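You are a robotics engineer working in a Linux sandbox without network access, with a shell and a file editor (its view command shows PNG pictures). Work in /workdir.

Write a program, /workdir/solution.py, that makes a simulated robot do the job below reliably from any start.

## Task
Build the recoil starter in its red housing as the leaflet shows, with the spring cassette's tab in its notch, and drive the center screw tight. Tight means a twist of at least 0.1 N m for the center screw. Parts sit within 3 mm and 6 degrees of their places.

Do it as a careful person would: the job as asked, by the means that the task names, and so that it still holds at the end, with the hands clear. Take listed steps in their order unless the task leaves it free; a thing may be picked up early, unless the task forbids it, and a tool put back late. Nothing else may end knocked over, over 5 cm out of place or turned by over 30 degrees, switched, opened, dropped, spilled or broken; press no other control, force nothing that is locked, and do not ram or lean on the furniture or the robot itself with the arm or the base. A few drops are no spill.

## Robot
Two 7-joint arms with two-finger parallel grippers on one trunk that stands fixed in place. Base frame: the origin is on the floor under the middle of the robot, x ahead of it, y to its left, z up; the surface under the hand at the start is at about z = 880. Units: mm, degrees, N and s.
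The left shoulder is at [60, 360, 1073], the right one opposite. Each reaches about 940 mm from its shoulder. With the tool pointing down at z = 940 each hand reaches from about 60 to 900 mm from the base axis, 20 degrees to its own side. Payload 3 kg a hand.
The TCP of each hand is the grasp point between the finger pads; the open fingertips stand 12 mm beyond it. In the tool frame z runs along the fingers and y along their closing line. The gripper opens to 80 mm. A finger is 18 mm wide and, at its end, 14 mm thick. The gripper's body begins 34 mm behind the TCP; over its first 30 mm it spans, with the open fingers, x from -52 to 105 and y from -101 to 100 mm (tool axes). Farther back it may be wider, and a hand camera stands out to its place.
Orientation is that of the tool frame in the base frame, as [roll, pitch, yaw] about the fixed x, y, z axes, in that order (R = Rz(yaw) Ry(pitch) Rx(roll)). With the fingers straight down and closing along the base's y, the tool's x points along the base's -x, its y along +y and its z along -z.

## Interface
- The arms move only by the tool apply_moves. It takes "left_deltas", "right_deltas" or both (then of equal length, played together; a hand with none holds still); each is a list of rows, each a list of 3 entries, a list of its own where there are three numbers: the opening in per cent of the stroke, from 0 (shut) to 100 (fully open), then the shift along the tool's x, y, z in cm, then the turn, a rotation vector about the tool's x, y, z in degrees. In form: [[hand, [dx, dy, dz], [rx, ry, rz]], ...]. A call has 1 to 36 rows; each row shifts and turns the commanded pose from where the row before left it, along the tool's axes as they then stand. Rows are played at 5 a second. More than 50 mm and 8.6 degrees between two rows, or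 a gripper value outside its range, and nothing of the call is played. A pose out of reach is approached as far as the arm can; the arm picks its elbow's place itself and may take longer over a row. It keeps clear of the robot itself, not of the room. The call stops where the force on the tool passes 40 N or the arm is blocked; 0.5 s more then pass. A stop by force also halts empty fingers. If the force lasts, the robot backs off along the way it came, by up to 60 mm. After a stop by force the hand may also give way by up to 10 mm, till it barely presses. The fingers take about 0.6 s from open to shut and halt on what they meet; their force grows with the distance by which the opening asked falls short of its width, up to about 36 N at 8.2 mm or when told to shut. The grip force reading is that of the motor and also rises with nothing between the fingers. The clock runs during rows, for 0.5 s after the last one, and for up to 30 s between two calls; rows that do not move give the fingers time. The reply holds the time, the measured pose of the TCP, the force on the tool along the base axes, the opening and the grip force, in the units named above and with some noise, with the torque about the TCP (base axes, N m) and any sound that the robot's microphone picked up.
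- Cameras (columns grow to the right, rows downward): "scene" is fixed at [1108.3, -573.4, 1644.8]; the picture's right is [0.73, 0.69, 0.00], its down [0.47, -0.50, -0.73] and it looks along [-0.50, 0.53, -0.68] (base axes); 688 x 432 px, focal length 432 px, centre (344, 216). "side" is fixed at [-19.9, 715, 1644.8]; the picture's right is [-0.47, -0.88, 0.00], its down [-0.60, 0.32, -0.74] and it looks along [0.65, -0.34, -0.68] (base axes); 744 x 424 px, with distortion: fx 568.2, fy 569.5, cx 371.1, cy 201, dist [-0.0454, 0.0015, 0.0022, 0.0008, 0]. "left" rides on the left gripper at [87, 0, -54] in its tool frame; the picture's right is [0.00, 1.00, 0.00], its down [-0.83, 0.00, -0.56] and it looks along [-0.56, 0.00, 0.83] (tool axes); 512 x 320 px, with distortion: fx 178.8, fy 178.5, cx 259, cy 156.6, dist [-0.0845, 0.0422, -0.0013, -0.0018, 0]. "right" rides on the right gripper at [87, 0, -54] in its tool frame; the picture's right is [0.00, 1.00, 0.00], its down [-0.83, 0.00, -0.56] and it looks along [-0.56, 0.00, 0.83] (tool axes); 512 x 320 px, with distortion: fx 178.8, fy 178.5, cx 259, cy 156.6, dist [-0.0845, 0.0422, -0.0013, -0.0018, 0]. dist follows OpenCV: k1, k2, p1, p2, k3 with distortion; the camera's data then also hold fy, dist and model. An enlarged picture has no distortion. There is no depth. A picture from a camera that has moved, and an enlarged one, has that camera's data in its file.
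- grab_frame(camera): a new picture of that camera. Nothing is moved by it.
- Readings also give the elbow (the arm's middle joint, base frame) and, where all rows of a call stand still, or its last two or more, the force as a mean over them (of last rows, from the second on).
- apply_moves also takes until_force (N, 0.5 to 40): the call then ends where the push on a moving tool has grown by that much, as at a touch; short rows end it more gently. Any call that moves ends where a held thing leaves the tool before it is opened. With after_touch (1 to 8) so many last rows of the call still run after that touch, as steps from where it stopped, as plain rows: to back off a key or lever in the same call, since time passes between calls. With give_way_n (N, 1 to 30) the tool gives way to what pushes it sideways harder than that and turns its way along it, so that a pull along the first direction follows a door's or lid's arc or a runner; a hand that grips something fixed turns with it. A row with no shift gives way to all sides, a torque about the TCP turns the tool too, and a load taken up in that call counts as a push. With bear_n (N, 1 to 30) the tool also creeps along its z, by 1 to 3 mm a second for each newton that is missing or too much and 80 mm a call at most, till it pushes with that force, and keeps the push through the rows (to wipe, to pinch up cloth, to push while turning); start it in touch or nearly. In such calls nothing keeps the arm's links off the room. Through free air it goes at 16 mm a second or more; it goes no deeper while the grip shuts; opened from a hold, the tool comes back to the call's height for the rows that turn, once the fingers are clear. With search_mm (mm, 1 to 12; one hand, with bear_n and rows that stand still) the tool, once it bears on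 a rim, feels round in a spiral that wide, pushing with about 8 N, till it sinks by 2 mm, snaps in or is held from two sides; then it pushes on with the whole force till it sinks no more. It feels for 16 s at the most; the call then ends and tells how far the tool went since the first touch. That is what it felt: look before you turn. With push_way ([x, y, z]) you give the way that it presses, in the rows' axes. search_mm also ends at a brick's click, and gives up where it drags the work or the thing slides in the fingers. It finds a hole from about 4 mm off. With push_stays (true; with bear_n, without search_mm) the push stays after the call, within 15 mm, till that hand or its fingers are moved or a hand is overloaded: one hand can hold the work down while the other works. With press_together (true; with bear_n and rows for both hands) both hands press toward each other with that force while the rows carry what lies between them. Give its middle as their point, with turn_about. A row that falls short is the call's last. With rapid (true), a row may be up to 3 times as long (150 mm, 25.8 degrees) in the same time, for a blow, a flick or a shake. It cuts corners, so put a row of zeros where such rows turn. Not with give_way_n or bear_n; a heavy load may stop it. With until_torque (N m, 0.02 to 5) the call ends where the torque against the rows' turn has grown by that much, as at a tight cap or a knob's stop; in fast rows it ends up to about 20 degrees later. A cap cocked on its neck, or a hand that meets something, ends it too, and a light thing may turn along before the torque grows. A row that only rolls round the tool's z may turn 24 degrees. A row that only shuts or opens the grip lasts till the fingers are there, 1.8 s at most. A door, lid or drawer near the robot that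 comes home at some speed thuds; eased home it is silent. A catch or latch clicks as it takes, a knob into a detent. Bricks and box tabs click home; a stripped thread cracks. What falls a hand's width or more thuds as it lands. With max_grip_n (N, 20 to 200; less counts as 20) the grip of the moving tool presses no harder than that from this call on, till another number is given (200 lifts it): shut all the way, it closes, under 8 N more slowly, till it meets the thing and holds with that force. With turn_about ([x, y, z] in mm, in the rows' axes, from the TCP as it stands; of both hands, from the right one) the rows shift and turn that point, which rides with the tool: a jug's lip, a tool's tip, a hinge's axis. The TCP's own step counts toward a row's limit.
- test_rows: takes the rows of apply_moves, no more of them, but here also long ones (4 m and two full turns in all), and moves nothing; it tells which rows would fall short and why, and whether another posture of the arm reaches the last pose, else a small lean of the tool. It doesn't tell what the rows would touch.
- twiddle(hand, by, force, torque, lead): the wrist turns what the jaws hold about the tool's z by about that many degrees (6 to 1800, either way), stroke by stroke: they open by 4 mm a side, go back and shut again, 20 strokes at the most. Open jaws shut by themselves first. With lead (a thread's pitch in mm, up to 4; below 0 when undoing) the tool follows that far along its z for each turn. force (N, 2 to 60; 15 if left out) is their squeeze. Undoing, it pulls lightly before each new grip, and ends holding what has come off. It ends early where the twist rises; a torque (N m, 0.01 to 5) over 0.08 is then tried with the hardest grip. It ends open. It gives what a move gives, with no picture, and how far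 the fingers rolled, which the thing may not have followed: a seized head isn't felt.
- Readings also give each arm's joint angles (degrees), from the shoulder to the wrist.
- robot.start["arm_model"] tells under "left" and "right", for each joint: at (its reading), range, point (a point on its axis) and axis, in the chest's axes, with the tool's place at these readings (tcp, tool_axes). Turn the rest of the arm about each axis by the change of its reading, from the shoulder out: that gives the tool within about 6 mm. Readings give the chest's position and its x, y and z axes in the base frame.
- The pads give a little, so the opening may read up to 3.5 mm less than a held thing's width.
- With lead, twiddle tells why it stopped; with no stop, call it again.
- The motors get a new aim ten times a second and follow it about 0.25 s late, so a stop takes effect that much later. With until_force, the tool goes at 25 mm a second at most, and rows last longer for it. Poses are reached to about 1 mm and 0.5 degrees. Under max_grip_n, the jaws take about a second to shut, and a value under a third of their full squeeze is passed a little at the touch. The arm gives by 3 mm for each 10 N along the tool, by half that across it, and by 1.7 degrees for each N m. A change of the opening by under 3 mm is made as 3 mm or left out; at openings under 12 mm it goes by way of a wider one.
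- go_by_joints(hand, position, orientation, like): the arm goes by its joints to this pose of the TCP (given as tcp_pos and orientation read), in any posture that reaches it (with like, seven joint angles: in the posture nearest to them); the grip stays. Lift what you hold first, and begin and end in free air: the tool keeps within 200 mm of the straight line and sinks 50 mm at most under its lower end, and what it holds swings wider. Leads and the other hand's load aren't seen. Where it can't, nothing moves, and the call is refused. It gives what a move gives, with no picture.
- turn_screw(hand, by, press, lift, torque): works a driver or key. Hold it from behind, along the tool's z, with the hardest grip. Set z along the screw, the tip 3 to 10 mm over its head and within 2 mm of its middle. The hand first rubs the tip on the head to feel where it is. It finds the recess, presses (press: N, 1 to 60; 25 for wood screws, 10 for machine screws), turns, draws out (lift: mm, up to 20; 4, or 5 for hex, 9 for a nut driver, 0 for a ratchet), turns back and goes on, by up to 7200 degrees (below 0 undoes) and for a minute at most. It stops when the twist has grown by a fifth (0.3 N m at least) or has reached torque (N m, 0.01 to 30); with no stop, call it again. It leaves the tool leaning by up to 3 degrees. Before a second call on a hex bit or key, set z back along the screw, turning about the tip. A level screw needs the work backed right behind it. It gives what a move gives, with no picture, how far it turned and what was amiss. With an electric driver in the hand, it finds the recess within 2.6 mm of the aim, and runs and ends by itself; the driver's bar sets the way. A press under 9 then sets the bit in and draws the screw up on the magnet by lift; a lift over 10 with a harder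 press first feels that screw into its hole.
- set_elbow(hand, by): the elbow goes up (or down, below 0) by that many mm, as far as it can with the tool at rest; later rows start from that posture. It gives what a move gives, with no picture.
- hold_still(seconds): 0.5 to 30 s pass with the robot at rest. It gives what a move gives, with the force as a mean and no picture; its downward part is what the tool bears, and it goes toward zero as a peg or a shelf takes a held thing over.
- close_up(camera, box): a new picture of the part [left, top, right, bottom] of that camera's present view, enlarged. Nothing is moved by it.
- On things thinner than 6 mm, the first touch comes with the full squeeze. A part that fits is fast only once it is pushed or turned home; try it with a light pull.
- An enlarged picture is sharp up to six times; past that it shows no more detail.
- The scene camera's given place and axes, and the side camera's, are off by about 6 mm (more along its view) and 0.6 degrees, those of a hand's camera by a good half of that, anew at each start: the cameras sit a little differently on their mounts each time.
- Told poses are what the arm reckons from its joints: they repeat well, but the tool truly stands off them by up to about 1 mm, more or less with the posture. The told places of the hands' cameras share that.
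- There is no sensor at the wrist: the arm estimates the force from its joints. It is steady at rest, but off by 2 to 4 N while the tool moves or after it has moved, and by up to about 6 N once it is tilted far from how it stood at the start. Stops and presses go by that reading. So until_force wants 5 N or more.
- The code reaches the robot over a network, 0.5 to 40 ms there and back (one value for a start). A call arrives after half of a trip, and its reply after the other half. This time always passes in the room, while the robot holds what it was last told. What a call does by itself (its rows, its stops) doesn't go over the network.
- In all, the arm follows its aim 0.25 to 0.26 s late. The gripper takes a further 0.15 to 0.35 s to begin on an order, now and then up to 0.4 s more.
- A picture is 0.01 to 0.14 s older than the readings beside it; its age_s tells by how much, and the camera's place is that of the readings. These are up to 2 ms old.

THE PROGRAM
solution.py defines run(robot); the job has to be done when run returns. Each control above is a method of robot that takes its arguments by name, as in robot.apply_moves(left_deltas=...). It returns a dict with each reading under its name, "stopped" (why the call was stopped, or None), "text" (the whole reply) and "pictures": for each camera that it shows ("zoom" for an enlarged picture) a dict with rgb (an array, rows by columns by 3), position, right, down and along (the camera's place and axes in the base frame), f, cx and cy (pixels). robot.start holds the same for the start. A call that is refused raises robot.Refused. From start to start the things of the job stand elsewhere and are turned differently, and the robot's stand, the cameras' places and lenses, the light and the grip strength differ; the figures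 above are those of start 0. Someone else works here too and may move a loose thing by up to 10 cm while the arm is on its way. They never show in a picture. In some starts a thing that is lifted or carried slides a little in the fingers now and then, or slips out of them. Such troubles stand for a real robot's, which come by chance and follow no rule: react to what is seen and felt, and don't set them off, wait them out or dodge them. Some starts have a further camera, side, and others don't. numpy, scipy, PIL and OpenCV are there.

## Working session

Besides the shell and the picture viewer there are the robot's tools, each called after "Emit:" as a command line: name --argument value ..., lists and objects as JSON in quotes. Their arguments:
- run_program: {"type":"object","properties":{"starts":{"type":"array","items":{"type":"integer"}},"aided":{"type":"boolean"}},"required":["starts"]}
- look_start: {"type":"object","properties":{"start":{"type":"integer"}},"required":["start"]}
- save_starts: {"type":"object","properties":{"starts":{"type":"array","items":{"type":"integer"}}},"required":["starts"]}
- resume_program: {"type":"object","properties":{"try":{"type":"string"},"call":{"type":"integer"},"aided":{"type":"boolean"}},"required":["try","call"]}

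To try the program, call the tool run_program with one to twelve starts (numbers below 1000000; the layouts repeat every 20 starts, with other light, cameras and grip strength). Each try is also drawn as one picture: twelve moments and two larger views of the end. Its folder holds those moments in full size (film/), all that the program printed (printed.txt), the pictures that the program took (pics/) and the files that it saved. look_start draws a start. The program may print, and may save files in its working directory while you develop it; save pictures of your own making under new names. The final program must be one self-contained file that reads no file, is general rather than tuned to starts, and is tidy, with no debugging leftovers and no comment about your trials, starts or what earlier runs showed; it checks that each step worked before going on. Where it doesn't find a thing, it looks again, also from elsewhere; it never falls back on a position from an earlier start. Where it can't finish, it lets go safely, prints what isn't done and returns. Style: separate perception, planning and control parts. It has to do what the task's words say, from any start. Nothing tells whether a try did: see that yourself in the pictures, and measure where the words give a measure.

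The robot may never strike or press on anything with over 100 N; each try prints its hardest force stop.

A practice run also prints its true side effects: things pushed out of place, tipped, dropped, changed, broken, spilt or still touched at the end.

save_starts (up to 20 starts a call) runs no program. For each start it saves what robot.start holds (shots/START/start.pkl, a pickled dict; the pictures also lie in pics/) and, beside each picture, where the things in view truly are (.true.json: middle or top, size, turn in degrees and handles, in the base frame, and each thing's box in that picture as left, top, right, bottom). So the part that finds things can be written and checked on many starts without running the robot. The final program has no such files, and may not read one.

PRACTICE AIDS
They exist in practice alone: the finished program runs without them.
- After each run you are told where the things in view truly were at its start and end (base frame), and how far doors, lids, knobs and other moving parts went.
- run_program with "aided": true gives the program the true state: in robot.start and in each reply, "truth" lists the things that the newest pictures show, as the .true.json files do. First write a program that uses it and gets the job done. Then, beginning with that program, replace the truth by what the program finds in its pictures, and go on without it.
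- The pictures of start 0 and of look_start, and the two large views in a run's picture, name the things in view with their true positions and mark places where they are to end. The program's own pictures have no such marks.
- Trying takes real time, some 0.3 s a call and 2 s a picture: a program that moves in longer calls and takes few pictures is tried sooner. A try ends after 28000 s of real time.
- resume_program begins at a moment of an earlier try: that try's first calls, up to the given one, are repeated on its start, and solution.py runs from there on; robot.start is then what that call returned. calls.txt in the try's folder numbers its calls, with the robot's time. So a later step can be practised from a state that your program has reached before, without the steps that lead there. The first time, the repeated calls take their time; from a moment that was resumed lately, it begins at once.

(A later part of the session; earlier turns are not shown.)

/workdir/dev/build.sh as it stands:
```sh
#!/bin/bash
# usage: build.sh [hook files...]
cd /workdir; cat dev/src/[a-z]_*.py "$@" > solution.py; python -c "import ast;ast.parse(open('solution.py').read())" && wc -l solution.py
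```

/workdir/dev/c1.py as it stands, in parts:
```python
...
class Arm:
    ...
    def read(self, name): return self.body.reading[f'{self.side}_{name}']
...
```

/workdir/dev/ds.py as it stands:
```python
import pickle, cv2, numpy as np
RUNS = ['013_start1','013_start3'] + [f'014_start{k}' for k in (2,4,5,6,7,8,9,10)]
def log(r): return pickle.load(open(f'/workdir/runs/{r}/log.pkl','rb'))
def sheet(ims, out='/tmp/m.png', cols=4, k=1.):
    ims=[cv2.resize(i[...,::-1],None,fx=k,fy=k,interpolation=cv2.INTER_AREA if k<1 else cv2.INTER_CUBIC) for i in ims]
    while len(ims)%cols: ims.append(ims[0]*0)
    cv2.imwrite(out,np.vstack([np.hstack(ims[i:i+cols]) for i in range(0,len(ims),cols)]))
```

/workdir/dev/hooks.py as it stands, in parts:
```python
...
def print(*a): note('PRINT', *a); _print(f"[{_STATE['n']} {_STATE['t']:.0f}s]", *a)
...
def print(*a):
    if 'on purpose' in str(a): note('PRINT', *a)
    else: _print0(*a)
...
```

Emit:
run_program --starts '[57,58,59,60,61,62,63,64,65,66,67,68]' --aided false

```text
start 57: the program ran to its end; ended at 750 s after 441 calls; force stops 0; side effects: none; picture: runs/060_start57/film.png
truly, at the start (base frame, mm): spring cassette middle [785.0, 268.0, 894.0], turned -35.0 degrees; rope reel middle [768.0, 162.0, 902.0], turned -70.0 degrees; starter pawl middle [772.0, -172.0, 902.0], turned -90.0 degrees; starter pawl middle [772.0, -220.0, 902.0], turned -90.0 degrees; friction collar middle [838.0, -210.0, 894.0], turned -90.0 degrees; friction plate middle [840.0, -300.0, 894.0], turned -90.0 degrees; center screw middle [768.0, -270.0, 902.0], turned -90.0 degrees; cross screwdriver middle [694.0, -248.0, 904.0], turned -90.0 degrees; maple block middle [770.0, -590.0, 915.0], turned 100.0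 degrees; starter housing middle [777.0, -1.0, 915.0], turned -90.0 degrees
truly, at the end (base frame, mm): spring cassette middle [764.0, -20.0, 899.0], turned -90.0 degrees; rope reel middle [769.0, -19.0, 917.0], turned -91.0 degrees; starter pawl middle [767.0, 0.0, 927.0], turned 89.0 degrees; starter pawl middle [770.0, -38.0, 927.0], turned -92.0 degrees; friction collar middle [768.0, -19.0, 932.0], turned -121.0 degrees; friction plate middle [769.0, -20.0, 943.0], turned -92.0 degrees; center screw middle [768.0, -20.0, 943.0], turned -145.0 degrees; cross screwdriver middle [694.0, -247.0, 904.0], turned -91.0 degrees; starter leaflet middle [662.0, 607.0, 1013.0], turned -55.0 degrees; maple block middle [770.0, -590.0, 915.0], turned 100.0 degrees; starter job board middle [768.0, -20.0, 903.0], turned -90.0 degrees; starter housing middle [777.0, -1.0, 915.0], turned -90.0 degrees
truly, parts that move: measuring drawer slides from 0 (shut) to 352 (open) mm: 0 at the start, 0 to 0 on the way, 0 at the end; spanners drawer slides from 0 (shut) to 352 (open) mm: 0 at the start, 0 to 0 on the way, 0 at the end; tire inflator pressure dial turns from 0 (shut) to 120 (open) degrees: 0 at the start, 0 to 0 on the way, 0 at the end; tire inflator start button slides from 0 (shut) to 4 (open) mm: -0 at the start, -0 to -0 on the way, -0 at the end; locks drawer slides from 0 (shut) to 352 (open) mm: 0 at the start, 0 to 0 on the way, 0 at the end
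The starter is built and its screw is tight.

start 58: the program ran to its end; ended at 768 s after 451 calls; force stops 0; side effects: none; picture: runs/060_start58/film.png
truly, at the start (base frame, mm): spring cassette middle [785.0, 268.0, 894.0], turned -35.0 degrees; rope reel middle [768.0, 162.0, 902.0], turned -70.0 degrees; starter pawl middle [772.0, -172.0, 902.0], turned -90.0 degrees; starter pawl middle [772.0, -220.0, 902.0], turned -90.0 degrees; friction collar middle [838.0, -210.0, 894.0], turned -90.0 degrees; friction plate middle [840.0, -300.0, 894.0], turned -90.0 degrees; center screw middle [768.0, -270.0, 902.0], turned -90.0 degrees; cross screwdriver middle [694.0, -248.0, 904.0], turned -90.0 degrees; starter housing middle [777.0, -1.0, 915.0], turned -90.0 degrees; starter job board middle [768.0, -20.0, 903.0], turned -90.0 degrees; maple block middle [770.0, -590.0, 915.0], turned 100.0 degrees
truly, at the end (base frame, mm): spring cassette middle [764.0, -21.0, 899.0], turned -90.0 degrees; rope reel middle [769.0, -21.0, 917.0], turned -91.0 degrees; starter pawl middle [770.0, -40.0, 927.0], turned -91.0 degrees; starter pawl middle [767.0, -2.0, 927.0], turned 90.0 degrees; friction collar middle [768.0, -21.0, 932.0], turned -120.0 degrees; friction plate middle [769.0, -21.0, 943.0], turned -90.0 degrees; cross screwdriver middle [696.0, -248.0, 904.0], turned -90.0 degrees; starter leaflet middle [672.0, 592.0, 1013.0], turned -56.0 degrees; maple block middle [770.0, -590.0, 915.0], turned 100.0 degrees; starter job board middle [769.0, -20.0, 903.0], turned -90.0 degrees; starter housing middle [778.0, -1.0, 915.0], turned -90.0 degrees
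truly, parts that move: measuring drawer slides from 0 (shut) to 352 (open) mm: 0 at the start, 0 to 0 on the way, 0 at the end; tire inflator pressure dial turns from 0 (shut) to 120 (open) degrees: 0 at the start, 0 to 0 on the way, 0 at the end; tire inflator start button slides from 0 (shut) to 4 (open) mm: -0 at the start, -0 to -0 on the way, -0 at the end; locks drawer slides from 0 (shut) to 352 (open) mm: 0 at the start, 0 to 0 on the way, 0 at the end
The starter is built and its screw is tight.

start 59: the program ran to its end; ended at 810 s after 473 calls; force stops 0; side effects: none; picture: runs/060_start59/film.png
truly, at the start (base frame, mm): spring cassette middle [785.0, 268.0, 894.0], turned -35.0 degrees; rope reel middle [768.0, 162.0, 902.0], turned -70.0 degrees; starter pawl middle [772.0, -172.0, 902.0], turned -90.0 degrees; starter pawl middle [772.0, -220.0, 902.0], turned -90.0 degrees; friction collar middle [838.0, -210.0, 894.0], turned -90.0 degrees; friction plate middle [840.0, -300.0, 894.0], turned -90.0 degrees; center screw middle [768.0, -270.0, 902.0], turned -90.0 degrees; cross screwdriver middle [694.0, -248.0, 904.0], turned -90.0 degrees; maple block middle [770.0, -590.0, 915.0], turned 100.0 degrees; starter housing middle [777.0, -1.0, 915.0], turned -90.0 degrees; starter job board middle [768.0, -20.0, 903.0], turned -90.0 degrees; tire inflator pressure dial middle [922.0, 5.0, 940.0], turned to 0.0 degrees (shut 0.0, open 120.0)
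truly, at the end (base frame, mm): spring cassette middle [763.0, -20.0, 899.0], turned -90.0 degrees; rope reel middle [767.0, -20.0, 917.0], turned -91.0 degrees; starter pawl middle [769.0, -39.0, 927.0], turned -93.0 degrees; starter pawl middle [766.0, -1.0, 927.0], turned 92.0 degrees; friction collar middle [767.0, -20.0, 932.0], turned 0.0 degrees; friction plate middle [768.0, -20.0, 943.0], turned -96.0 degrees; center screw middle [768.0, -20.0, 943.0], turned -168.0 degrees; cross screwdriver middle [695.0, -250.0, 904.0], turned -90.0 degrees; starter leaflet middle [713.0, 638.0, 1013.0], turned -66.0 degrees; maple block middle [770.0, -590.0, 915.0], turned 100.0 degrees; starter job board middle [768.0, -20.0, 903.0], turned -90.0 degrees; starter housing middle [777.0, -1.0, 915.0], turned -91.0 degrees
truly, parts that move: tire inflator pressure dial turns from 0 (shut) to 120 (open) degrees: 0 at the start, 0 to 0 on the way, 0 at the end; measuring drawer slides from 0 (shut) to 352 (open) mm: 0 at the start, 0 to 0 on the way, 0 at the end; tire inflator start button slides from 0 (shut) to 4 (open) mm: -0 at the start, -0 to -0 on the way, -0 at the end; locks drawer slides from 0 (shut) to 352 (open) mm: 0 at the start, 0 to 0 on the way, 0 at the end
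Trying again: the friction plate is no longer where it was.
The starter is built and its screw is tight.

start 60: the program ran to its end; ended at 749 s after 436 calls; force stops 0; side effects: none; picture: runs/060_start60/film.png
truly, at the start (base frame, mm): spring cassette middle [785.0, 268.0, 894.0], turned -35.0 degrees; rope reel middle [768.0, 162.0, 902.0], turned -70.0 degrees; starter pawl middle [772.0, -172.0, 902.0], turned -90.0 degrees; starter pawl middle [772.0, -220.0, 902.0], turned -90.0 degrees; friction collar middle [838.0, -210.0, 894.0], turned -90.0 degrees; friction plate middle [840.0, -300.0, 894.0], turned -90.0 degrees; cross screwdriver middle [694.0, -248.0, 904.0], turned -90.0 degrees; starter housing middle [777.0, -1.0, 915.0], turned -90.0 degrees; starter job board middle [768.0, -20.0, 903.0], turned -90.0 degrees
truly, at the end (base frame, mm): spring cassette middle [764.0, -20.0, 899.0], turned -90.0 degrees; rope reel middle [768.0, -20.0, 917.0], turned -91.0 degrees; starter pawl middle [766.0, -1.0, 927.0], turned 89.0 degrees; starter pawl middle [770.0, -39.0, 927.0], turned -91.0 degrees; friction collar middle [768.0, -20.0, 932.0], turned -1.0 degrees; friction plate middle [768.0, -20.0, 943.0], turned -86.0 degrees; cross screwdriver middle [692.0, -248.0, 904.0], turned -91.0 degrees; starter leaflet middle [651.0, 642.0, 1013.0], turned -66.0 degrees; maple block middle [770.0, -590.0, 915.0], turned 100.0 degrees; starter job board middle [768.0, -20.0, 903.0], turned -90.0 degrees; starter housing middle [777.0, -1.0, 915.0], turned -90.0 degrees
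truly, parts that move: measuring drawer slides from 0 (shut) to 352 (open) mm: 0 at the start, 0 to 0 on the way, 0 at the end; spanners drawer slides from 0 (shut) to 352 (open) mm: 0 at the start, 0 to 0 on the way, 0 at the end; tire inflator pressure dial turns from 0 (shut) to 120 (open) degrees: 0 at the start, 0 to 0 on the way, 0 at the end; tire inflator start button slides from 0 (shut) to 4 (open) mm: -0 at the start, -0 to -0 on the way, -0 at the end; locks drawer slides from 0 (shut) to 352 (open) mm: 0 at the start, 0 to 0 on the way, 0 at the end; bronze bushing slides from 0 (shut) to 17 (open) mm: 0 at the start, 0 to 0 on the way, 0 at the end
The starter is built and its screw is tight.

start 61: the program ran to its end; ended at 837 s after 481 calls; force stops 0; side effects: none; picture: runs/060_start61/film.png
truly, at the start (base frame, mm): spring cassette middle [785.0, 268.0, 894.0], turned -35.0 degrees; rope reel middle [768.0, 162.0, 902.0], turned -70.0 degrees; starter pawl middle [772.0, -172.0, 902.0], turned -90.0 degrees; starter pawl middle [772.0, -220.0, 902.0], turned -90.0 degrees; friction collar middle [838.0, -210.0, 894.0], turned -90.0 degrees; friction plate middle [840.0, -300.0, 894.0], turned -90.0 degrees; cross screwdriver middle [694.0, -248.0, 904.0], turned -90.0 degrees; starter housing middle [777.0, -1.0, 915.0], turned -90.0 degrees; starter job board middle [768.0, -20.0, 903.0], turned -90.0 degrees; tire inflator pressure dial middle [922.0, 5.0, 940.0], turned to 0.0 degrees (shut 0.0, open 120.0); maple block middle [770.0, -590.0, 915.0], turned 100.0 degrees
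truly, at the end (base frame, mm): spring cassette middle [763.0, -20.0, 899.0], turned -90.0 degrees; rope reel middle [768.0, -20.0, 917.0], turned -91.0 degrees; starter pawl middle [766.0, -1.0, 927.0], turned 90.0 degrees; starter pawl middle [770.0, -38.0, 927.0], turned -91.0 degrees; friction collar middle [768.0, -20.0, 932.0], turned -1.0 degrees; friction plate middle [768.0, -20.0, 943.0], turned -92.0 degrees; cross screwdriver middle [692.0, -243.0, 904.0], turned -91.0 degrees; starter leaflet middle [717.0, 588.0, 1013.0], turned -71.0 degrees; maple block middle [770.0, -590.0, 915.0], turned 100.0 degrees; starter job board middle [768.0, -20.0, 903.0], turned -90.0 degrees; starter housing middle [777.0, -1.0, 915.0], turned -90.0 degrees
truly, parts that move: tire inflator pressure dial turns from 0 (shut) to 120 (open) degrees: 0 at the start, 0 to 0 on the way, 0 at the end; measuring drawer slides from 0 (shut) to 352 (open) mm: 0 at the start, 0 to 0 on the way, 0 at the end; spanners drawer slides from 0 (shut) to 352 (open) mm: 0 at the start, 0 to 0 on the way, 0 at the end; tire inflator start button slides from 0 (shut) to 4 (open) mm: -0 at the start, -0 to -0 on the way, -0 at the end; locks drawer slides from 0 (shut) to 352 (open) mm: 0 at the start, 0 to 0 on the way, 0 at the end; bronze bushing slides from 0 (shut) to 17 (open) mm: 0 at the start, 0 to 0 on the way, 0 at the end
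Trying again: the bit does not meet the screw.
The starter is built and its screw is tight.

start 62: the program ran to its end; ended at 1077 s after 641 calls; force stops 0; side effects: none; picture: runs/060_start62/film.png
truly, at the start (base frame, mm): spring cassette middle [785.0, 268.0, 894.0], turned -35.0 degrees; rope reel middle [768.0, 162.0, 902.0], turned -70.0 degrees; starter pawl middle [772.0, -172.0, 902.0], turned -90.0 degrees; starter pawl middle [772.0, -220.0, 902.0], turned -90.0 degrees; friction collar middle [838.0, -210.0, 894.0], turned -90.0 degrees; friction plate middle [840.0, -300.0, 894.0], turned -90.0 degrees; center screw middle [768.0, -270.0, 902.0], turned -90.0 degrees; cross screwdriver middle [694.0, -248.0, 904.0], turned -90.0 degrees; starter housing middle [777.0, -1.0, 915.0], turned -90.0 degrees; maple block middle [770.0, -590.0, 915.0], turned 100.0 degrees; starter job board middle [768.0, -20.0, 903.0], turned -90.0 degrees; tire inflator pressure dial middle [922.0, 5.0, 940.0], turned to 0.0 degrees (shut 0.0, open 120.0)
truly, at the end (base frame, mm): spring cassette middle [764.0, -20.0, 899.0], turned -91.0 degrees; rope reel middle [769.0, -20.0, 917.0], turned -91.0 degrees; starter pawl middle [766.0, 0.0, 927.0], turned 88.0 degrees; starter pawl middle [770.0, -39.0, 927.0], turned -92.0 degrees; friction collar middle [768.0, -20.0, 932.0], turned 0.0 degrees; friction plate middle [768.0, -20.0, 943.0], turned -90.0 degrees; center screw middle [769.0, -20.0, 943.0], turned -152.0 degrees; cross screwdriver middle [697.0, -248.0, 904.0], turned -90.0 degrees; starter leaflet middle [719.0, 631.0, 1013.0], turned -70.0 degrees; maple block middle [770.0, -590.0, 915.0], turned 100.0 degrees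; starter job board middle [768.0, -20.0, 903.0], turned -90.0 degrees; starter housing middle [777.0, -1.0, 915.0], turned -90.0 degrees
truly, parts that move: tire inflator pressure dial turns from 0 (shut) to 120 (open) degrees: 0 at the start, 0 to 0 on the way, 0 at the end; measuring drawer slides from 0 (shut) to 352 (open) mm: 0 at the start, 0 to 0 on the way, 0 at the end; tire inflator start button slides from 0 (shut) to 4 (open) mm: -0 at the start, -0 to -0 on the way, -0 at the end; locks drawer slides from 0 (shut) to 352 (open) mm: 0 at the start, 0 to 0 on the way, 0 at the end
Trying again: the spring cassette slipped out of the fingers.
Trying again: the pawl slipped out of the fingers.
Trying again: the pawl slipped out of the fingers.
The starter is built and its screw is tight.

start 63: the program ran to its end; ended at 734 s after 416 calls; force stops 0; side effects: none; picture: runs/060_start63/film.png
truly, at the start (base frame, mm): spring cassette middle [785.0, 268.0, 894.0], turned -35.0 degrees; rope reel middle [768.0, 162.0, 902.0], turned -70.0 degrees; starter pawl middle [772.0, -172.0, 902.0], turned -90.0 degrees; starter pawl middle [772.0, -220.0, 902.0], turned -90.0 degrees; friction collar middle [838.0, -210.0, 894.0], turned -90.0 degrees; friction plate middle [840.0, -300.0, 894.0], turned -90.0 degrees; cross screwdriver middle [694.0, -248.0, 904.0], turned -90.0 degrees; starter housing middle [777.0, -1.0, 915.0], turned -90.0 degrees; starter job board middle [768.0, -20.0, 903.0], turned -90.0 degrees; tire inflator pressure dial middle [922.0, 5.0, 940.0], turned to 0.0 degrees (shut 0.0, open 120.0)
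truly, at the end (base frame, mm): spring cassette middle [763.0, -19.0, 899.0], turned -90.0 degrees; rope reel middle [768.0, -19.0, 917.0], turned -91.0 degrees; starter pawl middle [770.0, -38.0, 927.0], turned -92.0 degrees; starter pawl middle [767.0, 0.0, 927.0], turned 89.0 degrees; friction collar middle [768.0, -19.0, 932.0], turned 0.0 degrees; friction plate middle [768.0, -20.0, 943.0], turned -89.0 degrees; cross screwdriver middle [693.0, -247.0, 904.0], turned -90.0 degrees; starter leaflet middle [636.0, 622.0, 1013.0], turned -59.0 degrees; maple block middle [770.0, -590.0, 915.0], turned 100.0 degrees; starter job board middle [768.0, -20.0, 903.0], turned -90.0 degrees; starter housing middle [777.0, -1.0, 915.0], turned -90.0 degrees
truly, parts that move: tire inflator pressure dial turns from 0 (shut) to 120 (open) degrees: 0 at the start, 0 to 0 on the way, 0 at the end; measuring drawer slides from 0 (shut) to 352 (open) mm: 0 at the start, 0 to 0 on the way, 0 at the end; spanners drawer slides from 0 (shut) to 352 (open) mm: 0 at the start, 0 to 0 on the way, 0 at the end; tire inflator start button slides from 0 (shut) to 4 (open) mm: -0 at the start, -0 to -0 on the way, -0 at the end; locks drawer slides from 0 (shut) to 352 (open) mm: 0 at the start, 0 to 0 on the way, 0 at the end; bronze bushing slides from 0 (shut) to 17 (open) mm: 0 at the start, 0 to 0 on the way, 0 at the end
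The starter is built and its screw is tight.

start 64: the program ran to its end; ended at 753 s after 443 calls; force stops 0; side effects: none; picture: runs/060_start64/film.png
truly, at the start (base frame, mm): spring cassette middle [785.0, 268.0, 894.0], turned -35.0 degrees; rope reel middle [768.0, 162.0, 902.0], turned -70.0 degrees; starter pawl middle [772.0, -172.0, 902.0], turned -90.0 degrees; starter pawl middle [772.0, -220.0, 902.0], turned -90.0 degrees; friction collar middle [838.0, -210.0, 894.0], turned -90.0 degrees; friction plate middle [840.0, -300.0, 894.0], turned -90.0 degrees; center screw middle [768.0, -270.0, 902.0], turned -90.0 degrees; starter housing middle [777.0, -1.0, 915.0], turned -90.0 degrees; cross screwdriver middle [694.0, -248.0, 904.0], turned -90.0 degrees; starter job board middle [768.0, -20.0, 903.0], turned -90.0 degrees; tire inflator pressure dial middle [922.0, 5.0, 940.0], turned to 0.0 degrees (shut 0.0, open 120.0)
truly, at the end (base frame, mm): spring cassette middle [764.0, -20.0, 899.0], turned -90.0 degrees; rope reel middle [768.0, -20.0, 917.0], turned -92.0 degrees; starter pawl middle [770.0, -40.0, 927.0], turned -92.0 degrees; starter pawl middle [767.0, -2.0, 927.0], turned 91.0 degrees; friction collar middle [768.0, -20.0, 932.0], turned -121.0 degrees; friction plate middle [768.0, -20.0, 943.0], turned -93.0 degrees; cross screwdriver middle [695.0, -247.0, 904.0], turned -89.0 degrees; starter leaflet middle [703.0, 628.0, 1013.0], turned -78.0 degrees; maple block middle [770.0, -590.0, 915.0], turned 100.0 degrees; starter job board middle [768.0, -20.0, 903.0], turned -90.0 degrees; starter housing middle [777.0, -1.0, 915.0], turned -90.0 degrees
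truly, parts that move: tire inflator pressure dial turns from 0 (shut) to 120 (open) degrees: 0 at the start, 0 to 0 on the way, 0 at the end; measuring drawer slides from 0 (shut) to 352 (open) mm: 0 at the start, 0 to 0 on the way, 0 at the end; spanners drawer slides from 0 (shut) to 352 (open) mm: 0 at the start, 0 to 0 on the way, 0 at the end; tire inflator start button slides from 0 (shut) to 4 (open) mm: -0 at the start, -0 to -0 on the way, -0 at the end; locks drawer slides from 0 (shut) to 352 (open) mm: 0 at the start, 0 to 0 on the way, 0 at the end
The starter is built and its screw is tight.

start 65: the program ran to its end; ended at 1092 s after 660 calls; force stops 0; side effects: none; picture: runs/060_start65/film.png
truly, at the start (base frame, mm): spring cassette middle [785.0, 268.0, 894.0], turned -35.0 degrees; rope reel middle [768.0, 162.0, 902.0], turned -70.0 degrees; starter pawl middle [772.0, -172.0, 902.0], turned -90.0 degrees; starter pawl middle [772.0, -220.0, 902.0], turned -90.0 degrees; friction collar middle [838.0, -210.0, 894.0], turned -90.0 degrees; friction plate middle [840.0, -300.0, 894.0], turned -90.0 degrees; center screw middle [768.0, -270.0, 902.0], turned -90.0 degrees; cross screwdriver middle [694.0, -248.0, 904.0], turned -90.0 degrees; starter housing middle [777.0, -1.0, 915.0], turned -90.0 degrees
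truly, at the end (base frame, mm): spring cassette middle [764.0, -20.0, 899.0], turned -90.0 degrees; rope reel middle [769.0, -20.0, 917.0], turned -91.0 degrees; starter pawl middle [766.0, -1.0, 927.0], turned 86.0 degrees; starter pawl middle [770.0, -39.0, 927.0], turned -92.0 degrees; friction collar middle [768.0, -20.0, 932.0], turned -119.0 degrees; friction plate middle [768.0, -20.0, 943.0], turned -88.0 degrees; center screw middle [768.0, -20.0, 943.0], turned -174.0 degrees; cross screwdriver middle [696.0, -248.0, 904.0], turned -89.0 degrees; starter leaflet middle [622.0, 631.0, 1013.0], turned -78.0 degrees; maple block middle [770.0, -590.0, 915.0], turned 100.0 degrees; starter job board middle [768.0, -20.0, 903.0], turned -90.0 degrees; starter housing middle [777.0, -1.0, 915.0], turned -91.0 degrees
truly, parts that move: measuring drawer slides from 0 (shut) to 352 (open) mm: 0 at the start, 0 to 0 on the way, 0 at the end; spanners drawer slides from 0 (shut) to 352 (open) mm: 0 at the start, 0 to 0 on the way, 0 at the end; tire inflator pressure dial turns from 0 (shut) to 120 (open) degrees: 0 at the start, 0 to 0 on the way, 0 at the end; tire inflator start button slides from 0 (shut) to 4 (open) mm: -0 at the start, -0 to -0 on the way, -0 at the end; locks drawer slides from 0 (shut) to 352 (open) mm: 0 at the start, 0 to 0 on the way, 0 at the end
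Trying again: the fingers did not get a hold on the spring cassette.
Trying again: the pawl slipped out of the fingers.
Trying again: the screwdriver slipped out of the fingers.
Trying again: the screwdriver slipped out of the fingers.
The starter is built and its screw is tight.

start 66: the program ran to its end; ended at 1093 s after 668 calls; force stops 0; side effects: none; picture: runs/060_start66/film.png
truly, at the start (base frame, mm): spring cassette middle [785.0, 268.0, 894.0], turned -35.0 degrees; rope reel middle [768.0, 162.0, 902.0], turned -70.0 degrees; starter pawl middle [772.0, -172.0, 902.0], turned -90.0 degrees; starter pawl middle [772.0, -220.0, 902.0], turned -90.0 degrees; friction collar middle [838.0, -210.0, 894.0], turned -90.0 degrees; friction plate middle [840.0, -300.0, 894.0], turned -90.0 degrees; center screw middle [768.0, -270.0, 902.0], turned -90.0 degrees; starter housing middle [777.0, -1.0, 915.0], turned -90.0 degrees; starter job board middle [768.0, -20.0, 903.0], turned -90.0 degrees; tire inflator pressure dial middle [922.0, 5.0, 940.0], turned to 0.0 degrees (shut 0.0, open 120.0); cross screwdriver middle [694.0, -248.0, 904.0], turned -90.0 degrees; tire inflator start button middle [929.0, -50.0, 928.0], slid to -0.0 (shut 0.0, open 4.0)
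truly, at the end (base frame, mm): spring cassette middle [764.0, -21.0, 899.0], turned -91.0 degrees; rope reel middle [769.0, -20.0, 917.0], turned -90.0 degrees; starter pawl middle [767.0, -1.0, 927.0], turned 91.0 degrees; starter pawl middle [771.0, -39.0, 927.0], turned -91.0 degrees; friction collar middle [769.0, -20.0, 932.0], turned -121.0 degrees; friction plate middle [769.0, -20.0, 943.0], turned -90.0 degrees; cross screwdriver middle [697.0, -248.0, 904.0], turned -90.0 degrees; starter leaflet middle [682.0, 620.0, 1013.0], turned -78.0 degrees; maple block middle [770.0, -590.0, 915.0], turned 100.0 degrees; starter job board middle [769.0, -20.0, 903.0], turned -90.0 degrees; starter housing middle [778.0, -1.0, 915.0], turned -90.0 degrees
truly, parts that move: tire inflator pressure dial turns from 0 (shut) to 120 (open) degrees: 0 at the start, 0 to 0 on the way, 0 at the end; tire inflator start button slides from 0 (shut) to 4 (open) mm: -0 at the start, -0 to -0 on the way, -0 at the end; measuring drawer slides from 0 (shut) to 352 (open) mm: 0 at the start, 0 to 0 on the way, 0 at the end; spanners drawer slides from 0 (shut) to 352 (open) mm: 0 at the start, 0 to 0 on the way, 0 at the end; locks drawer slides from 0 (shut) to 352 (open) mm: 0 at the start, 0 to 0 on the way, 0 at the end
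Trying again: the pawl slipped out of the fingers.
Trying again: the pawl is no longer where it was.
Trying again: the right hand met something.
Trying again: the pawl slipped out of the fingers.
Trying again: the friction plate slipped out of the fingers.
The starter is built and its screw is tight.

start 67: the program ran to its end; ended at 742 s after 429 calls; force stops 0; side effects: none; picture: runs/060_start67/film.png
truly, at the start (base frame, mm): spring cassette middle [785.0, 268.0, 894.0], turned -35.0 degrees; rope reel middle [768.0, 162.0, 902.0], turned -70.0 degrees; starter pawl middle [772.0, -172.0, 902.0], turned -90.0 degrees; starter pawl middle [772.0, -220.0, 902.0], turned -90.0 degrees; friction collar middle [838.0, -210.0, 894.0], turned -90.0 degrees; friction plate middle [840.0, -300.0, 894.0], turned -90.0 degrees; center screw middle [768.0, -270.0, 902.0], turned -90.0 degrees; cross screwdriver middle [694.0, -248.0, 904.0], turned -90.0 degrees; starter housing middle [777.0, -1.0, 915.0], turned -90.0 degrees; starter leaflet middle [713.0, 595.0, 1013.0], turned -70.0 degrees; starter job board middle [768.0, -20.0, 903.0], turned -90.0 degrees
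truly, at the end (base frame, mm): spring cassette middle [764.0, -20.0, 899.0], turned -91.0 degrees; rope reel middle [768.0, -20.0, 917.0], turned -91.0 degrees; starter pawl middle [766.0, -2.0, 927.0], turned 89.0 degrees; starter pawl middle [769.0, -40.0, 927.0], turned -91.0 degrees; friction collar middle [768.0, -20.0, 932.0], turned -1.0 degrees; friction plate middle [769.0, -20.0, 943.0], turned -83.0 degrees; cross screwdriver middle [693.0, -249.0, 904.0], turned -90.0 degrees; starter leaflet middle [713.0, 595.0, 1013.0], turned -70.0 degrees; maple block middle [770.0, -590.0, 915.0], turned 100.0 degrees; starter job board middle [768.0, -20.0, 903.0], turned -90.0 degrees; starter housing middle [777.0, -1.0, 915.0], turned -90.0 degrees
truly, parts that move: measuring drawer slides from 0 (shut) to 352 (open) mm: 0 at the start, 0 to 0 on the way, 0 at the end; spanners drawer slides from 0 (shut) to 352 (open) mm: 0 at the start, 0 to 0 on the way, 0 at the end; tire inflator pressure dial turns from 0 (shut) to 120 (open) degrees: 0 at the start, 0 to 0 on the way, 0 at the end; tire inflator start button slides from 0 (shut) to 4 (open) mm: -0 at the start, -0 to -0 on the way, -0 at the end; locks drawer slides from 0 (shut) to 352 (open) mm: 0 at the start, 0 to 0 on the way, 0 at the end; bronze bushing slides from 0 (shut) to 17 (open) mm: 0 at the start, 0 to 0 on the way, 0 at the end
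The starter is built and its screw is tight.

start 68: the program ran to its end; ended at 737 s after 432 calls; force stops 0; side effects: none; picture: runs/060_start68/film.png
truly, at the start (base frame, mm): spring cassette middle [785.0, 268.0, 894.0], turned -35.0 degrees; rope reel middle [768.0, 162.0, 902.0], turned -70.0 degrees; starter pawl middle [772.0, -172.0, 902.0], turned -90.0 degrees; starter pawl middle [772.0, -220.0, 902.0], turned -90.0 degrees; friction collar middle [838.0, -210.0, 894.0], turned -90.0 degrees; friction plate middle [840.0, -300.0, 894.0], turned -90.0 degrees; center screw middle [768.0, -270.0, 902.0], turned -90.0 degrees; cross screwdriver middle [694.0, -248.0, 904.0], turned -90.0 degrees
truly, at the end (base frame, mm): spring cassette middle [763.0, -21.0, 899.0], turned -90.0 degrees; rope reel middle [768.0, -20.0, 917.0], turned -92.0 degrees; starter pawl middle [769.0, -39.0, 927.0], turned -91.0 degrees; starter pawl middle [766.0, -1.0, 927.0], turned 89.0 degrees; friction collar middle [768.0, -20.0, 932.0], turned -136.0 degrees; friction plate middle [768.0, -20.0, 943.0], turned -87.0 degrees; cross screwdriver middle [694.0, -247.0, 904.0], turned -90.0 degrees; starter leaflet middle [645.0, 645.0, 1013.0], turned -71.0 degrees; maple block middle [770.0, -590.0, 915.0], turned 100.0 degrees; starter job board middle [768.0, -20.0, 903.0], turned -90.0 degrees; starter housing middle [777.0, -1.0, 915.0], turned -90.0 degrees
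truly, parts that move: measuring drawer slides from 0 (shut) to 352 (open) mm: 0 at the start, 0 to 0 on the way, 0 at the end; spanners drawer slides from 0 (shut) to 352 (open) mm: 0 at the start, 0 to 0 on the way, 0 at the end; tire inflator pressure dial turns from 0 (shut) to 120 (open) degrees: 0 at the start, 0 to 0 on the way, 0 at the end; tire inflator start button slides from 0 (shut) to 4 (open) mm: -0 at the start, -0 to -0 on the way, -0 at the end; locks drawer slides from 0 (shut) to 352 (open) mm: 0 at the start, 0 to 0 on the way, 0 at the end
The starter is built and its screw is tight.
```

View /workdir/runs/060_start61/film.png

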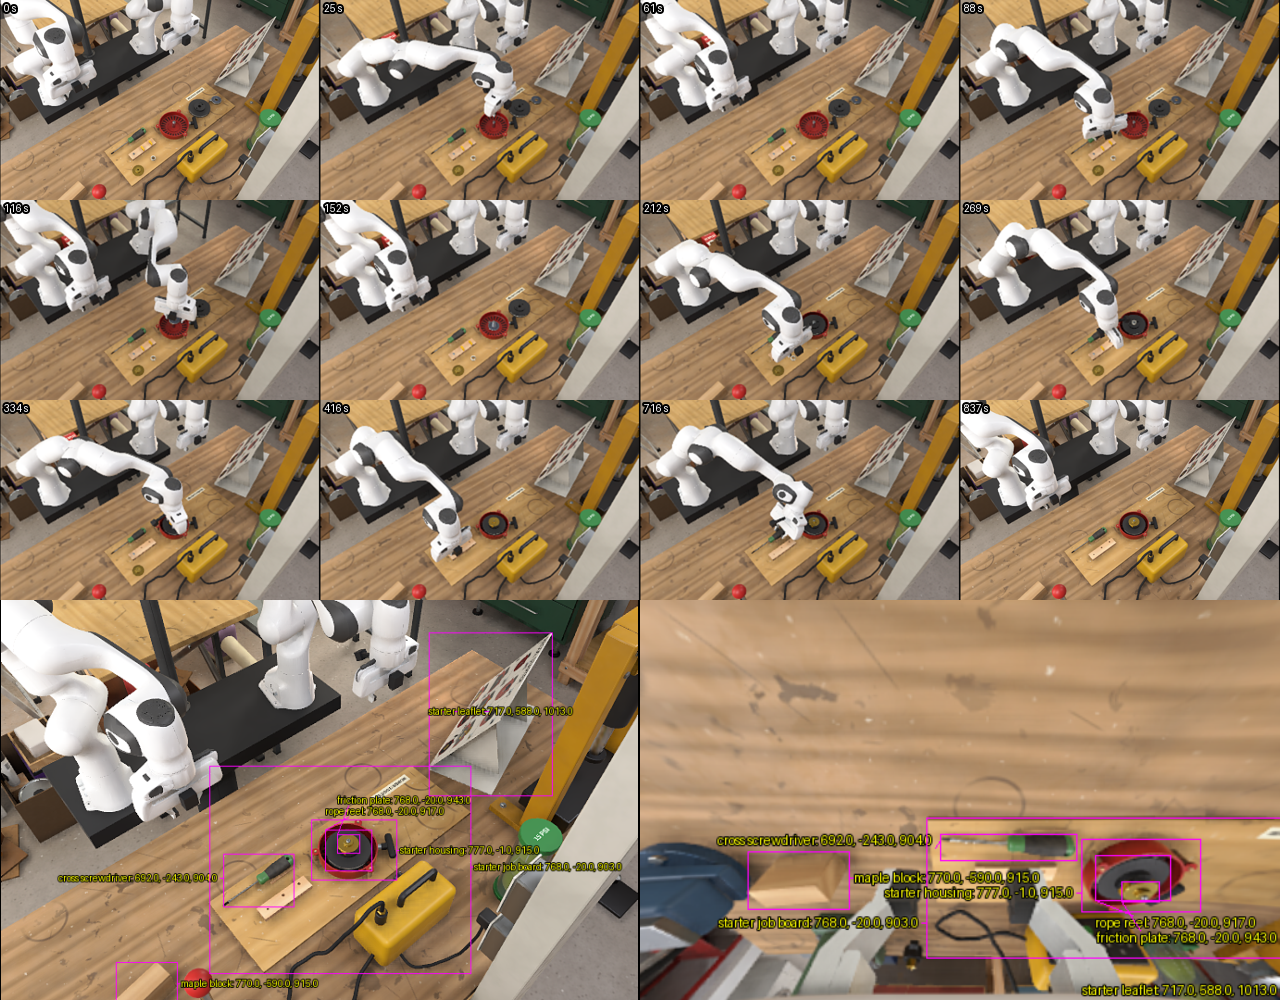

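```bash
cd /workdir; ls runs/060_start61 runs/060_start61/pics | head -20; grep -n "bear_n" runs/060_start61/calls.txt | head -5 | cut -c1-300; sed -n '372,415p' runs/060_start61/calls.txt | cut -c1-200
```

```text
runs/060_start61:
calls.txt
film
film.png
pics
printed.txt
solution.py

runs/060_start61/pics:
000_left.json
000_left.png
000_right.json
000_right.png
000_scene.json
000_scene.png
000_side.json
000_side.png
003_zoom.json
003_zoom.png
004_zoom.json
372 665.9 s apply_moves
373 667.2 s apply_moves
374 668.3 s apply_moves
375 669.9 s apply_moves
376 671.2 s apply_moves
377 676.2 s apply_moves
378 679.6 s apply_moves
379 679.6 s close_up
380 681.6 s apply_moves
381 681.6 s close_up
382 682.7 s apply_moves
383 683.6 s apply_moves
384 684.6 s apply_moves
385 686.5 s apply_moves
386 686.5 s close_up
387 689.2 s apply_moves
388 689.2 s close_up
389 690.3 s apply_moves
390 691.2 s apply_moves
391 692.2 s apply_moves
392 695.3 s apply_moves
393 698.5 s apply_moves
394 699.4 s apply_moves
395 704.4 s apply_moves
396 706.1 s apply_moves
397 706.8 s apply_moves
398 707.8 s apply_moves
399 708.7 s apply_moves
400 709.7 s apply_moves
401 710.6 s apply_moves
402 711.5 s apply_moves
403 714.1 s apply_moves
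404 715.8 s apply_moves
405 717.2 s apply_moves
406 718.5 s apply_moves
407 721.6 s apply_moves
408 721.6 s close_up
409 723.2 s apply_moves
410 723.3 s close_up
411 725.4 s apply_moves
412 725.4 s close_up
413 728.6 s apply_moves
414 728.6 s close_up
415 730.4 s apply_moves
```

```bash
cd /workdir; ls runs/060_start61/pics/*.png | tail -32 | xargs -n1 basename | tr '\n' ' '; echo; ls runs/060_start59/pics/*.png | tail -32 | xargs -n1 basename | tr '\n' ' '; cat runs/060_start59/printed.txt; cat > /tmp/t.py <<'E'
__name__='x'
exec(open('dev/lib.py').read())
import glob
fs=sorted(glob.glob('runs/060_start61/pics/*_zoom.png'))
n=[f for f in fs if 379<=int(os.path.basename(f)[:3])<=389]
print(n)
ims=[cv2.imread(f)[...,::-1].copy() for f in n]
sheet(ims,cols=2)
E
OMP_NUM_THREADS=1 python /tmp/t.py
```

```text
370_zoom.png 382_zoom.png 383_zoom.png 385_zoom.png 386_zoom.png 388_zoom.png 400_zoom.png 401_zoom.png 403_zoom.png 404_zoom.png 406_zoom.png 408_zoom.png 411_zoom.png 424_zoom.png 426_zoom.png 431_zoom.png 433_zoom.png 454_zoom.png 456_zoom.png 458_zoom.png 460_zoom.png 462_zoom.png 465_zoom.png 476_zoom.png 478_zoom.png 486_zoom.png 488_zoom.png 520_zoom.png 522_zoom.png 524_zoom.png 526_zoom.png 528_zoom.png 
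378_zoom.png 380_zoom.png 381_zoom.png 383_zoom.png 391_zoom.png 392_zoom.png 394_zoom.png 395_zoom.png 397_zoom.png 409_zoom.png 410_zoom.png 412_zoom.png 413_zoom.png 415_zoom.png 425_zoom.png 426_zoom.png 428_zoom.png 429_zoom.png 431_zoom.png 433_zoom.png 436_zoom.png 451_zoom.png 453_zoom.png 461_zoom.png 463_zoom.png 469_zoom.png 471_zoom.png 511_zoom.png 513_zoom.png 515_zoom.png 517_zoom.png 519_zoom.png Trying again: the friction plate is no longer where it was.
The starter is built and its screw is tight.
['runs/060_start61/pics/382_zoom.png', 'runs/060_start61/pics/383_zoom.png', 'runs/060_start61/pics/385_zoom.png', 'runs/060_start61/pics/386_zoom.png', 'runs/060_start61/pics/388_zoom.png']
```

```bash
cd /workdir; cat > /tmp/t.py <<'E'
__name__='x'
exec(open('dev/lib.py').read())
fs=[f'runs/060_start61/pics/{n}_zoom.png' for n in (424,426,431,433)]+[f'runs/060_start59/pics/{n}_zoom.png' for n in (451,453,461,463)]
ims=[cv2.imread(f)[...,::-1].copy() for f in fs]
sheet(ims,cols=2)
E
OMP_NUM_THREADS=1 python /tmp/t.py; grep -n close_up runs/060_start59/calls.txt | tail -16 | tr '\n' ' '
```

```text
384:384 671.0 s close_up 385:385 671.0 s close_up 387:387 675.3 s close_up 389:389 677.1 s close_up 392:392 683.6 s close_up 406:406 705.1 s close_up 408:408 707.1 s close_up 416:416 714.9 s close_up 418:418 717.5 s close_up 424:424 723.2 s close_up 426:426 725.3 s close_up 464:464 792.3 s close_up 466:466 794.0 s close_up 468:468 796.6 s close_up 470:470 800.5 s close_up 472:472 803.1 s close_up 
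```

View /tmp/m.png

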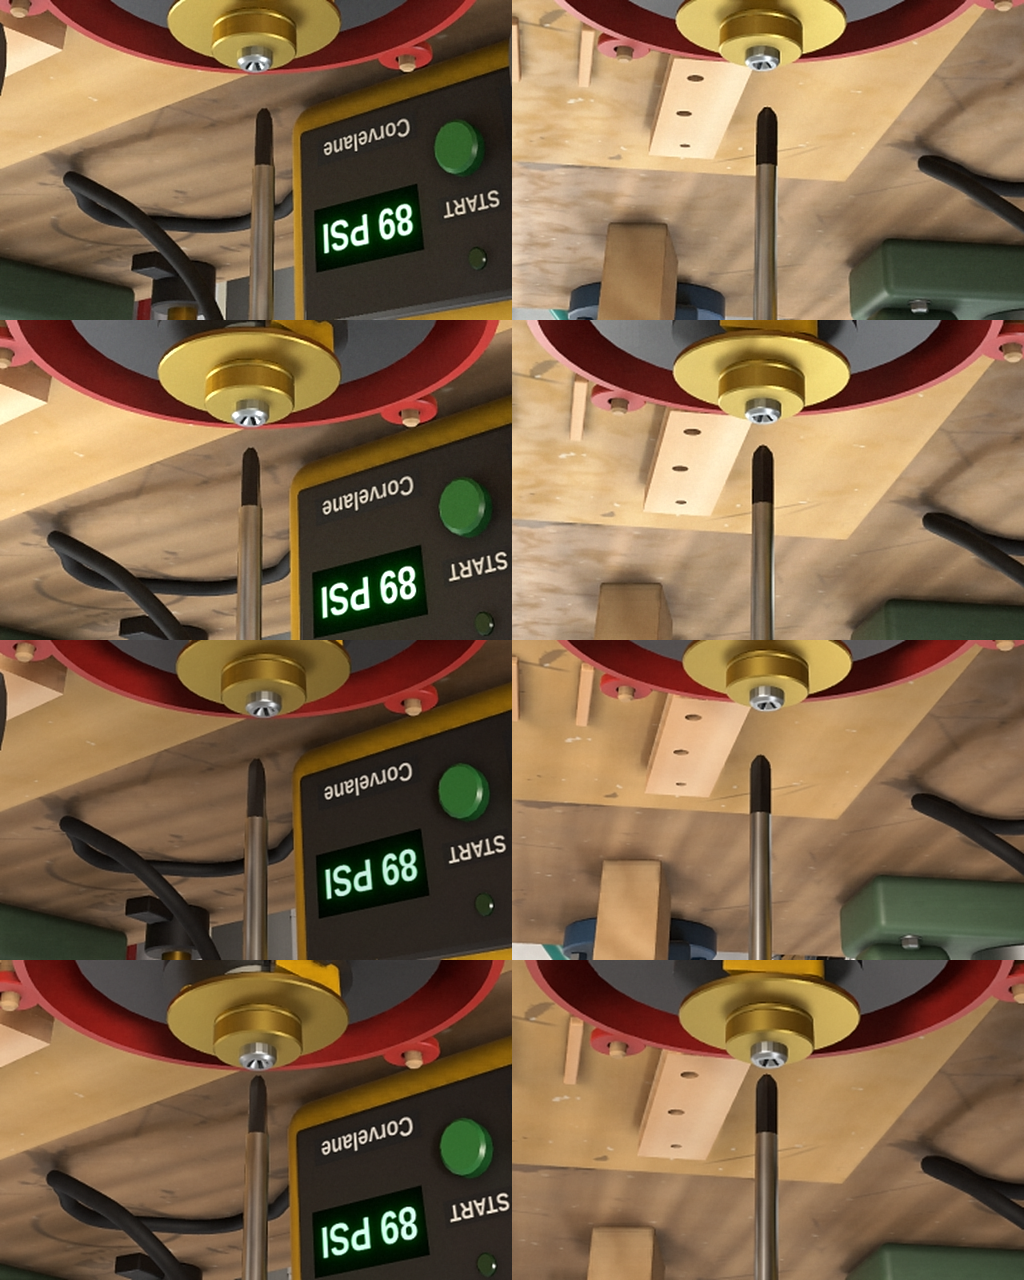

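```bash
cd /workdir; cp solution.py dev/clean_v11.py; dev/build.sh dev/hooks.py
```

```text
2524 solution.py
```

Emit:
run_program --starts '[61,59]' --aided true

```text
start 61: the program ran to its end; ended at 797 s after 472 calls; force stops 0; side effects: none; picture: runs/061_start61/film.png
truly, at the start (base frame, mm): spring cassette middle [785.0, 268.0, 894.0], turned -35.0 degrees; rope reel middle [768.0, 162.0, 902.0], turned -70.0 degrees; starter pawl middle [772.0, -172.0, 902.0], turned -90.0 degrees; starter pawl middle [772.0, -220.0, 902.0], turned -90.0 degrees; friction collar middle [838.0, -210.0, 894.0], turned -90.0 degrees; friction plate middle [840.0, -300.0, 894.0], turned -90.0 degrees; cross screwdriver middle [694.0, -248.0, 904.0], turned -90.0 degrees; starter housing middle [777.0, -1.0, 915.0], turned -90.0 degrees; starter job board middle [768.0, -20.0, 903.0], turned -90.0 degrees; tire inflator pressure dial middle [922.0, 5.0, 940.0], turned to 0.0 degrees (shut 0.0, open 120.0); maple block middle [770.0, -590.0, 915.0], turned 100.0 degrees
truly, at the end (base frame, mm): spring cassette middle [763.0, -19.0, 899.0], turned -91.0 degrees; rope reel middle [768.0, -19.0, 917.0], turned -91.0 degrees; starter pawl middle [766.0, 0.0, 927.0], turned 89.0 degrees; starter pawl middle [770.0, -38.0, 927.0], turned -90.0 degrees; friction collar middle [768.0, -19.0, 932.0], turned -121.0 degrees; friction plate middle [767.0, -20.0, 943.0], turned -93.0 degrees; cross screwdriver middle [692.0, -245.0, 904.0], turned -90.0 degrees; starter leaflet middle [717.0, 588.0, 1013.0], turned -71.0 degrees; maple block middle [770.0, -590.0, 915.0], turned 100.0 degrees; starter job board middle [768.0, -20.0, 903.0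], turned -90.0 degrees; starter housing middle [777.0, -1.0, 915.0], turned -90.0 degrees
truly, parts that move: tire inflator pressure dial turns from 0 (shut) to 120 (open) degrees: 0 at the start, 0 to 0 on the way, 0 at the end; measuring drawer slides from 0 (shut) to 352 (open) mm: 0 at the start, 0 to 0 on the way, 0 at the end; spanners drawer slides from 0 (shut) to 352 (open) mm: 0 at the start, 0 to 0 on the way, 0 at the end; tire inflator start button slides from 0 (shut) to 4 (open) mm: -0 at the start, -0 to -0 on the way, -0 at the end; locks drawer slides from 0 (shut) to 352 (open) mm: 0 at the start, 0 to 0 on the way, 0 at the end; bronze bushing slides from 0 (shut) to 17 (open) mm: 0 at the start, 0 to 0 on the way, 0 at the end
[376 654s] Trying again: the fingers did not get a hold on the screwdriver.
[471 793s] The starter is built and its screw is tight.

start 59: the program ran to its end; ended at 750 s after 430 calls; force stops 0; side effects: none; picture: runs/061_start59/film.png
truly, at the start (base frame, mm): spring cassette middle [785.0, 268.0, 894.0], turned -35.0 degrees; rope reel middle [768.0, 162.0, 902.0], turned -70.0 degrees; starter pawl middle [772.0, -172.0, 902.0], turned -90.0 degrees; starter pawl middle [772.0, -220.0, 902.0], turned -90.0 degrees; friction collar middle [838.0, -210.0, 894.0], turned -90.0 degrees; friction plate middle [840.0, -300.0, 894.0], turned -90.0 degrees; center screw middle [768.0, -270.0, 902.0], turned -90.0 degrees; cross screwdriver middle [694.0, -248.0, 904.0], turned -90.0 degrees; maple block middle [770.0, -590.0, 915.0], turned 100.0 degrees; starter housing middle [777.0, -1.0, 915.0], turned -90.0 degrees; starter job board middle [768.0, -20.0, 903.0], turned -90.0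 degrees; tire inflator pressure dial middle [922.0, 5.0, 940.0], turned to 0.0 degrees (shut 0.0, open 120.0)
truly, at the end (base frame, mm): spring cassette middle [764.0, -20.0, 899.0], turned -90.0 degrees; rope reel middle [768.0, -20.0, 917.0], turned -91.0 degrees; starter pawl middle [766.0, -1.0, 927.0], turned 89.0 degrees; starter pawl middle [770.0, -39.0, 927.0], turned -92.0 degrees; friction collar middle [768.0, -20.0, 932.0], turned -1.0 degrees; friction plate middle [768.0, -20.0, 943.0], turned -92.0 degrees; center screw middle [768.0, -20.0, 943.0], turned -168.0 degrees; cross screwdriver middle [695.0, -247.0, 904.0], turned -89.0 degrees; starter leaflet middle [713.0, 638.0, 1013.0], turned -66.0 degrees; maple block middle [770.0, -590.0, 915.0], turned 100.0 degrees; starter job board middle [768.0, -20.0, 903.0], turned -90.0 degrees; starter housing middle [777.0, -1.0, 915.0], turned -91.0 degrees
truly, parts that move: tire inflator pressure dial turns from 0 (shut) to 120 (open) degrees: 0 at the start, 0 to 0 on the way, 0 at the end; measuring drawer slides from 0 (shut) to 352 (open) mm: 0 at the start, 0 to 0 on the way, 0 at the end; tire inflator start button slides from 0 (shut) to 4 (open) mm: -0 at the start, -0 to -0 on the way, -0 at the end; locks drawer slides from 0 (shut) to 352 (open) mm: 0 at the start, 0 to 0 on the way, 0 at the end
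[429 743s] The starter is built and its screw is tight.
```

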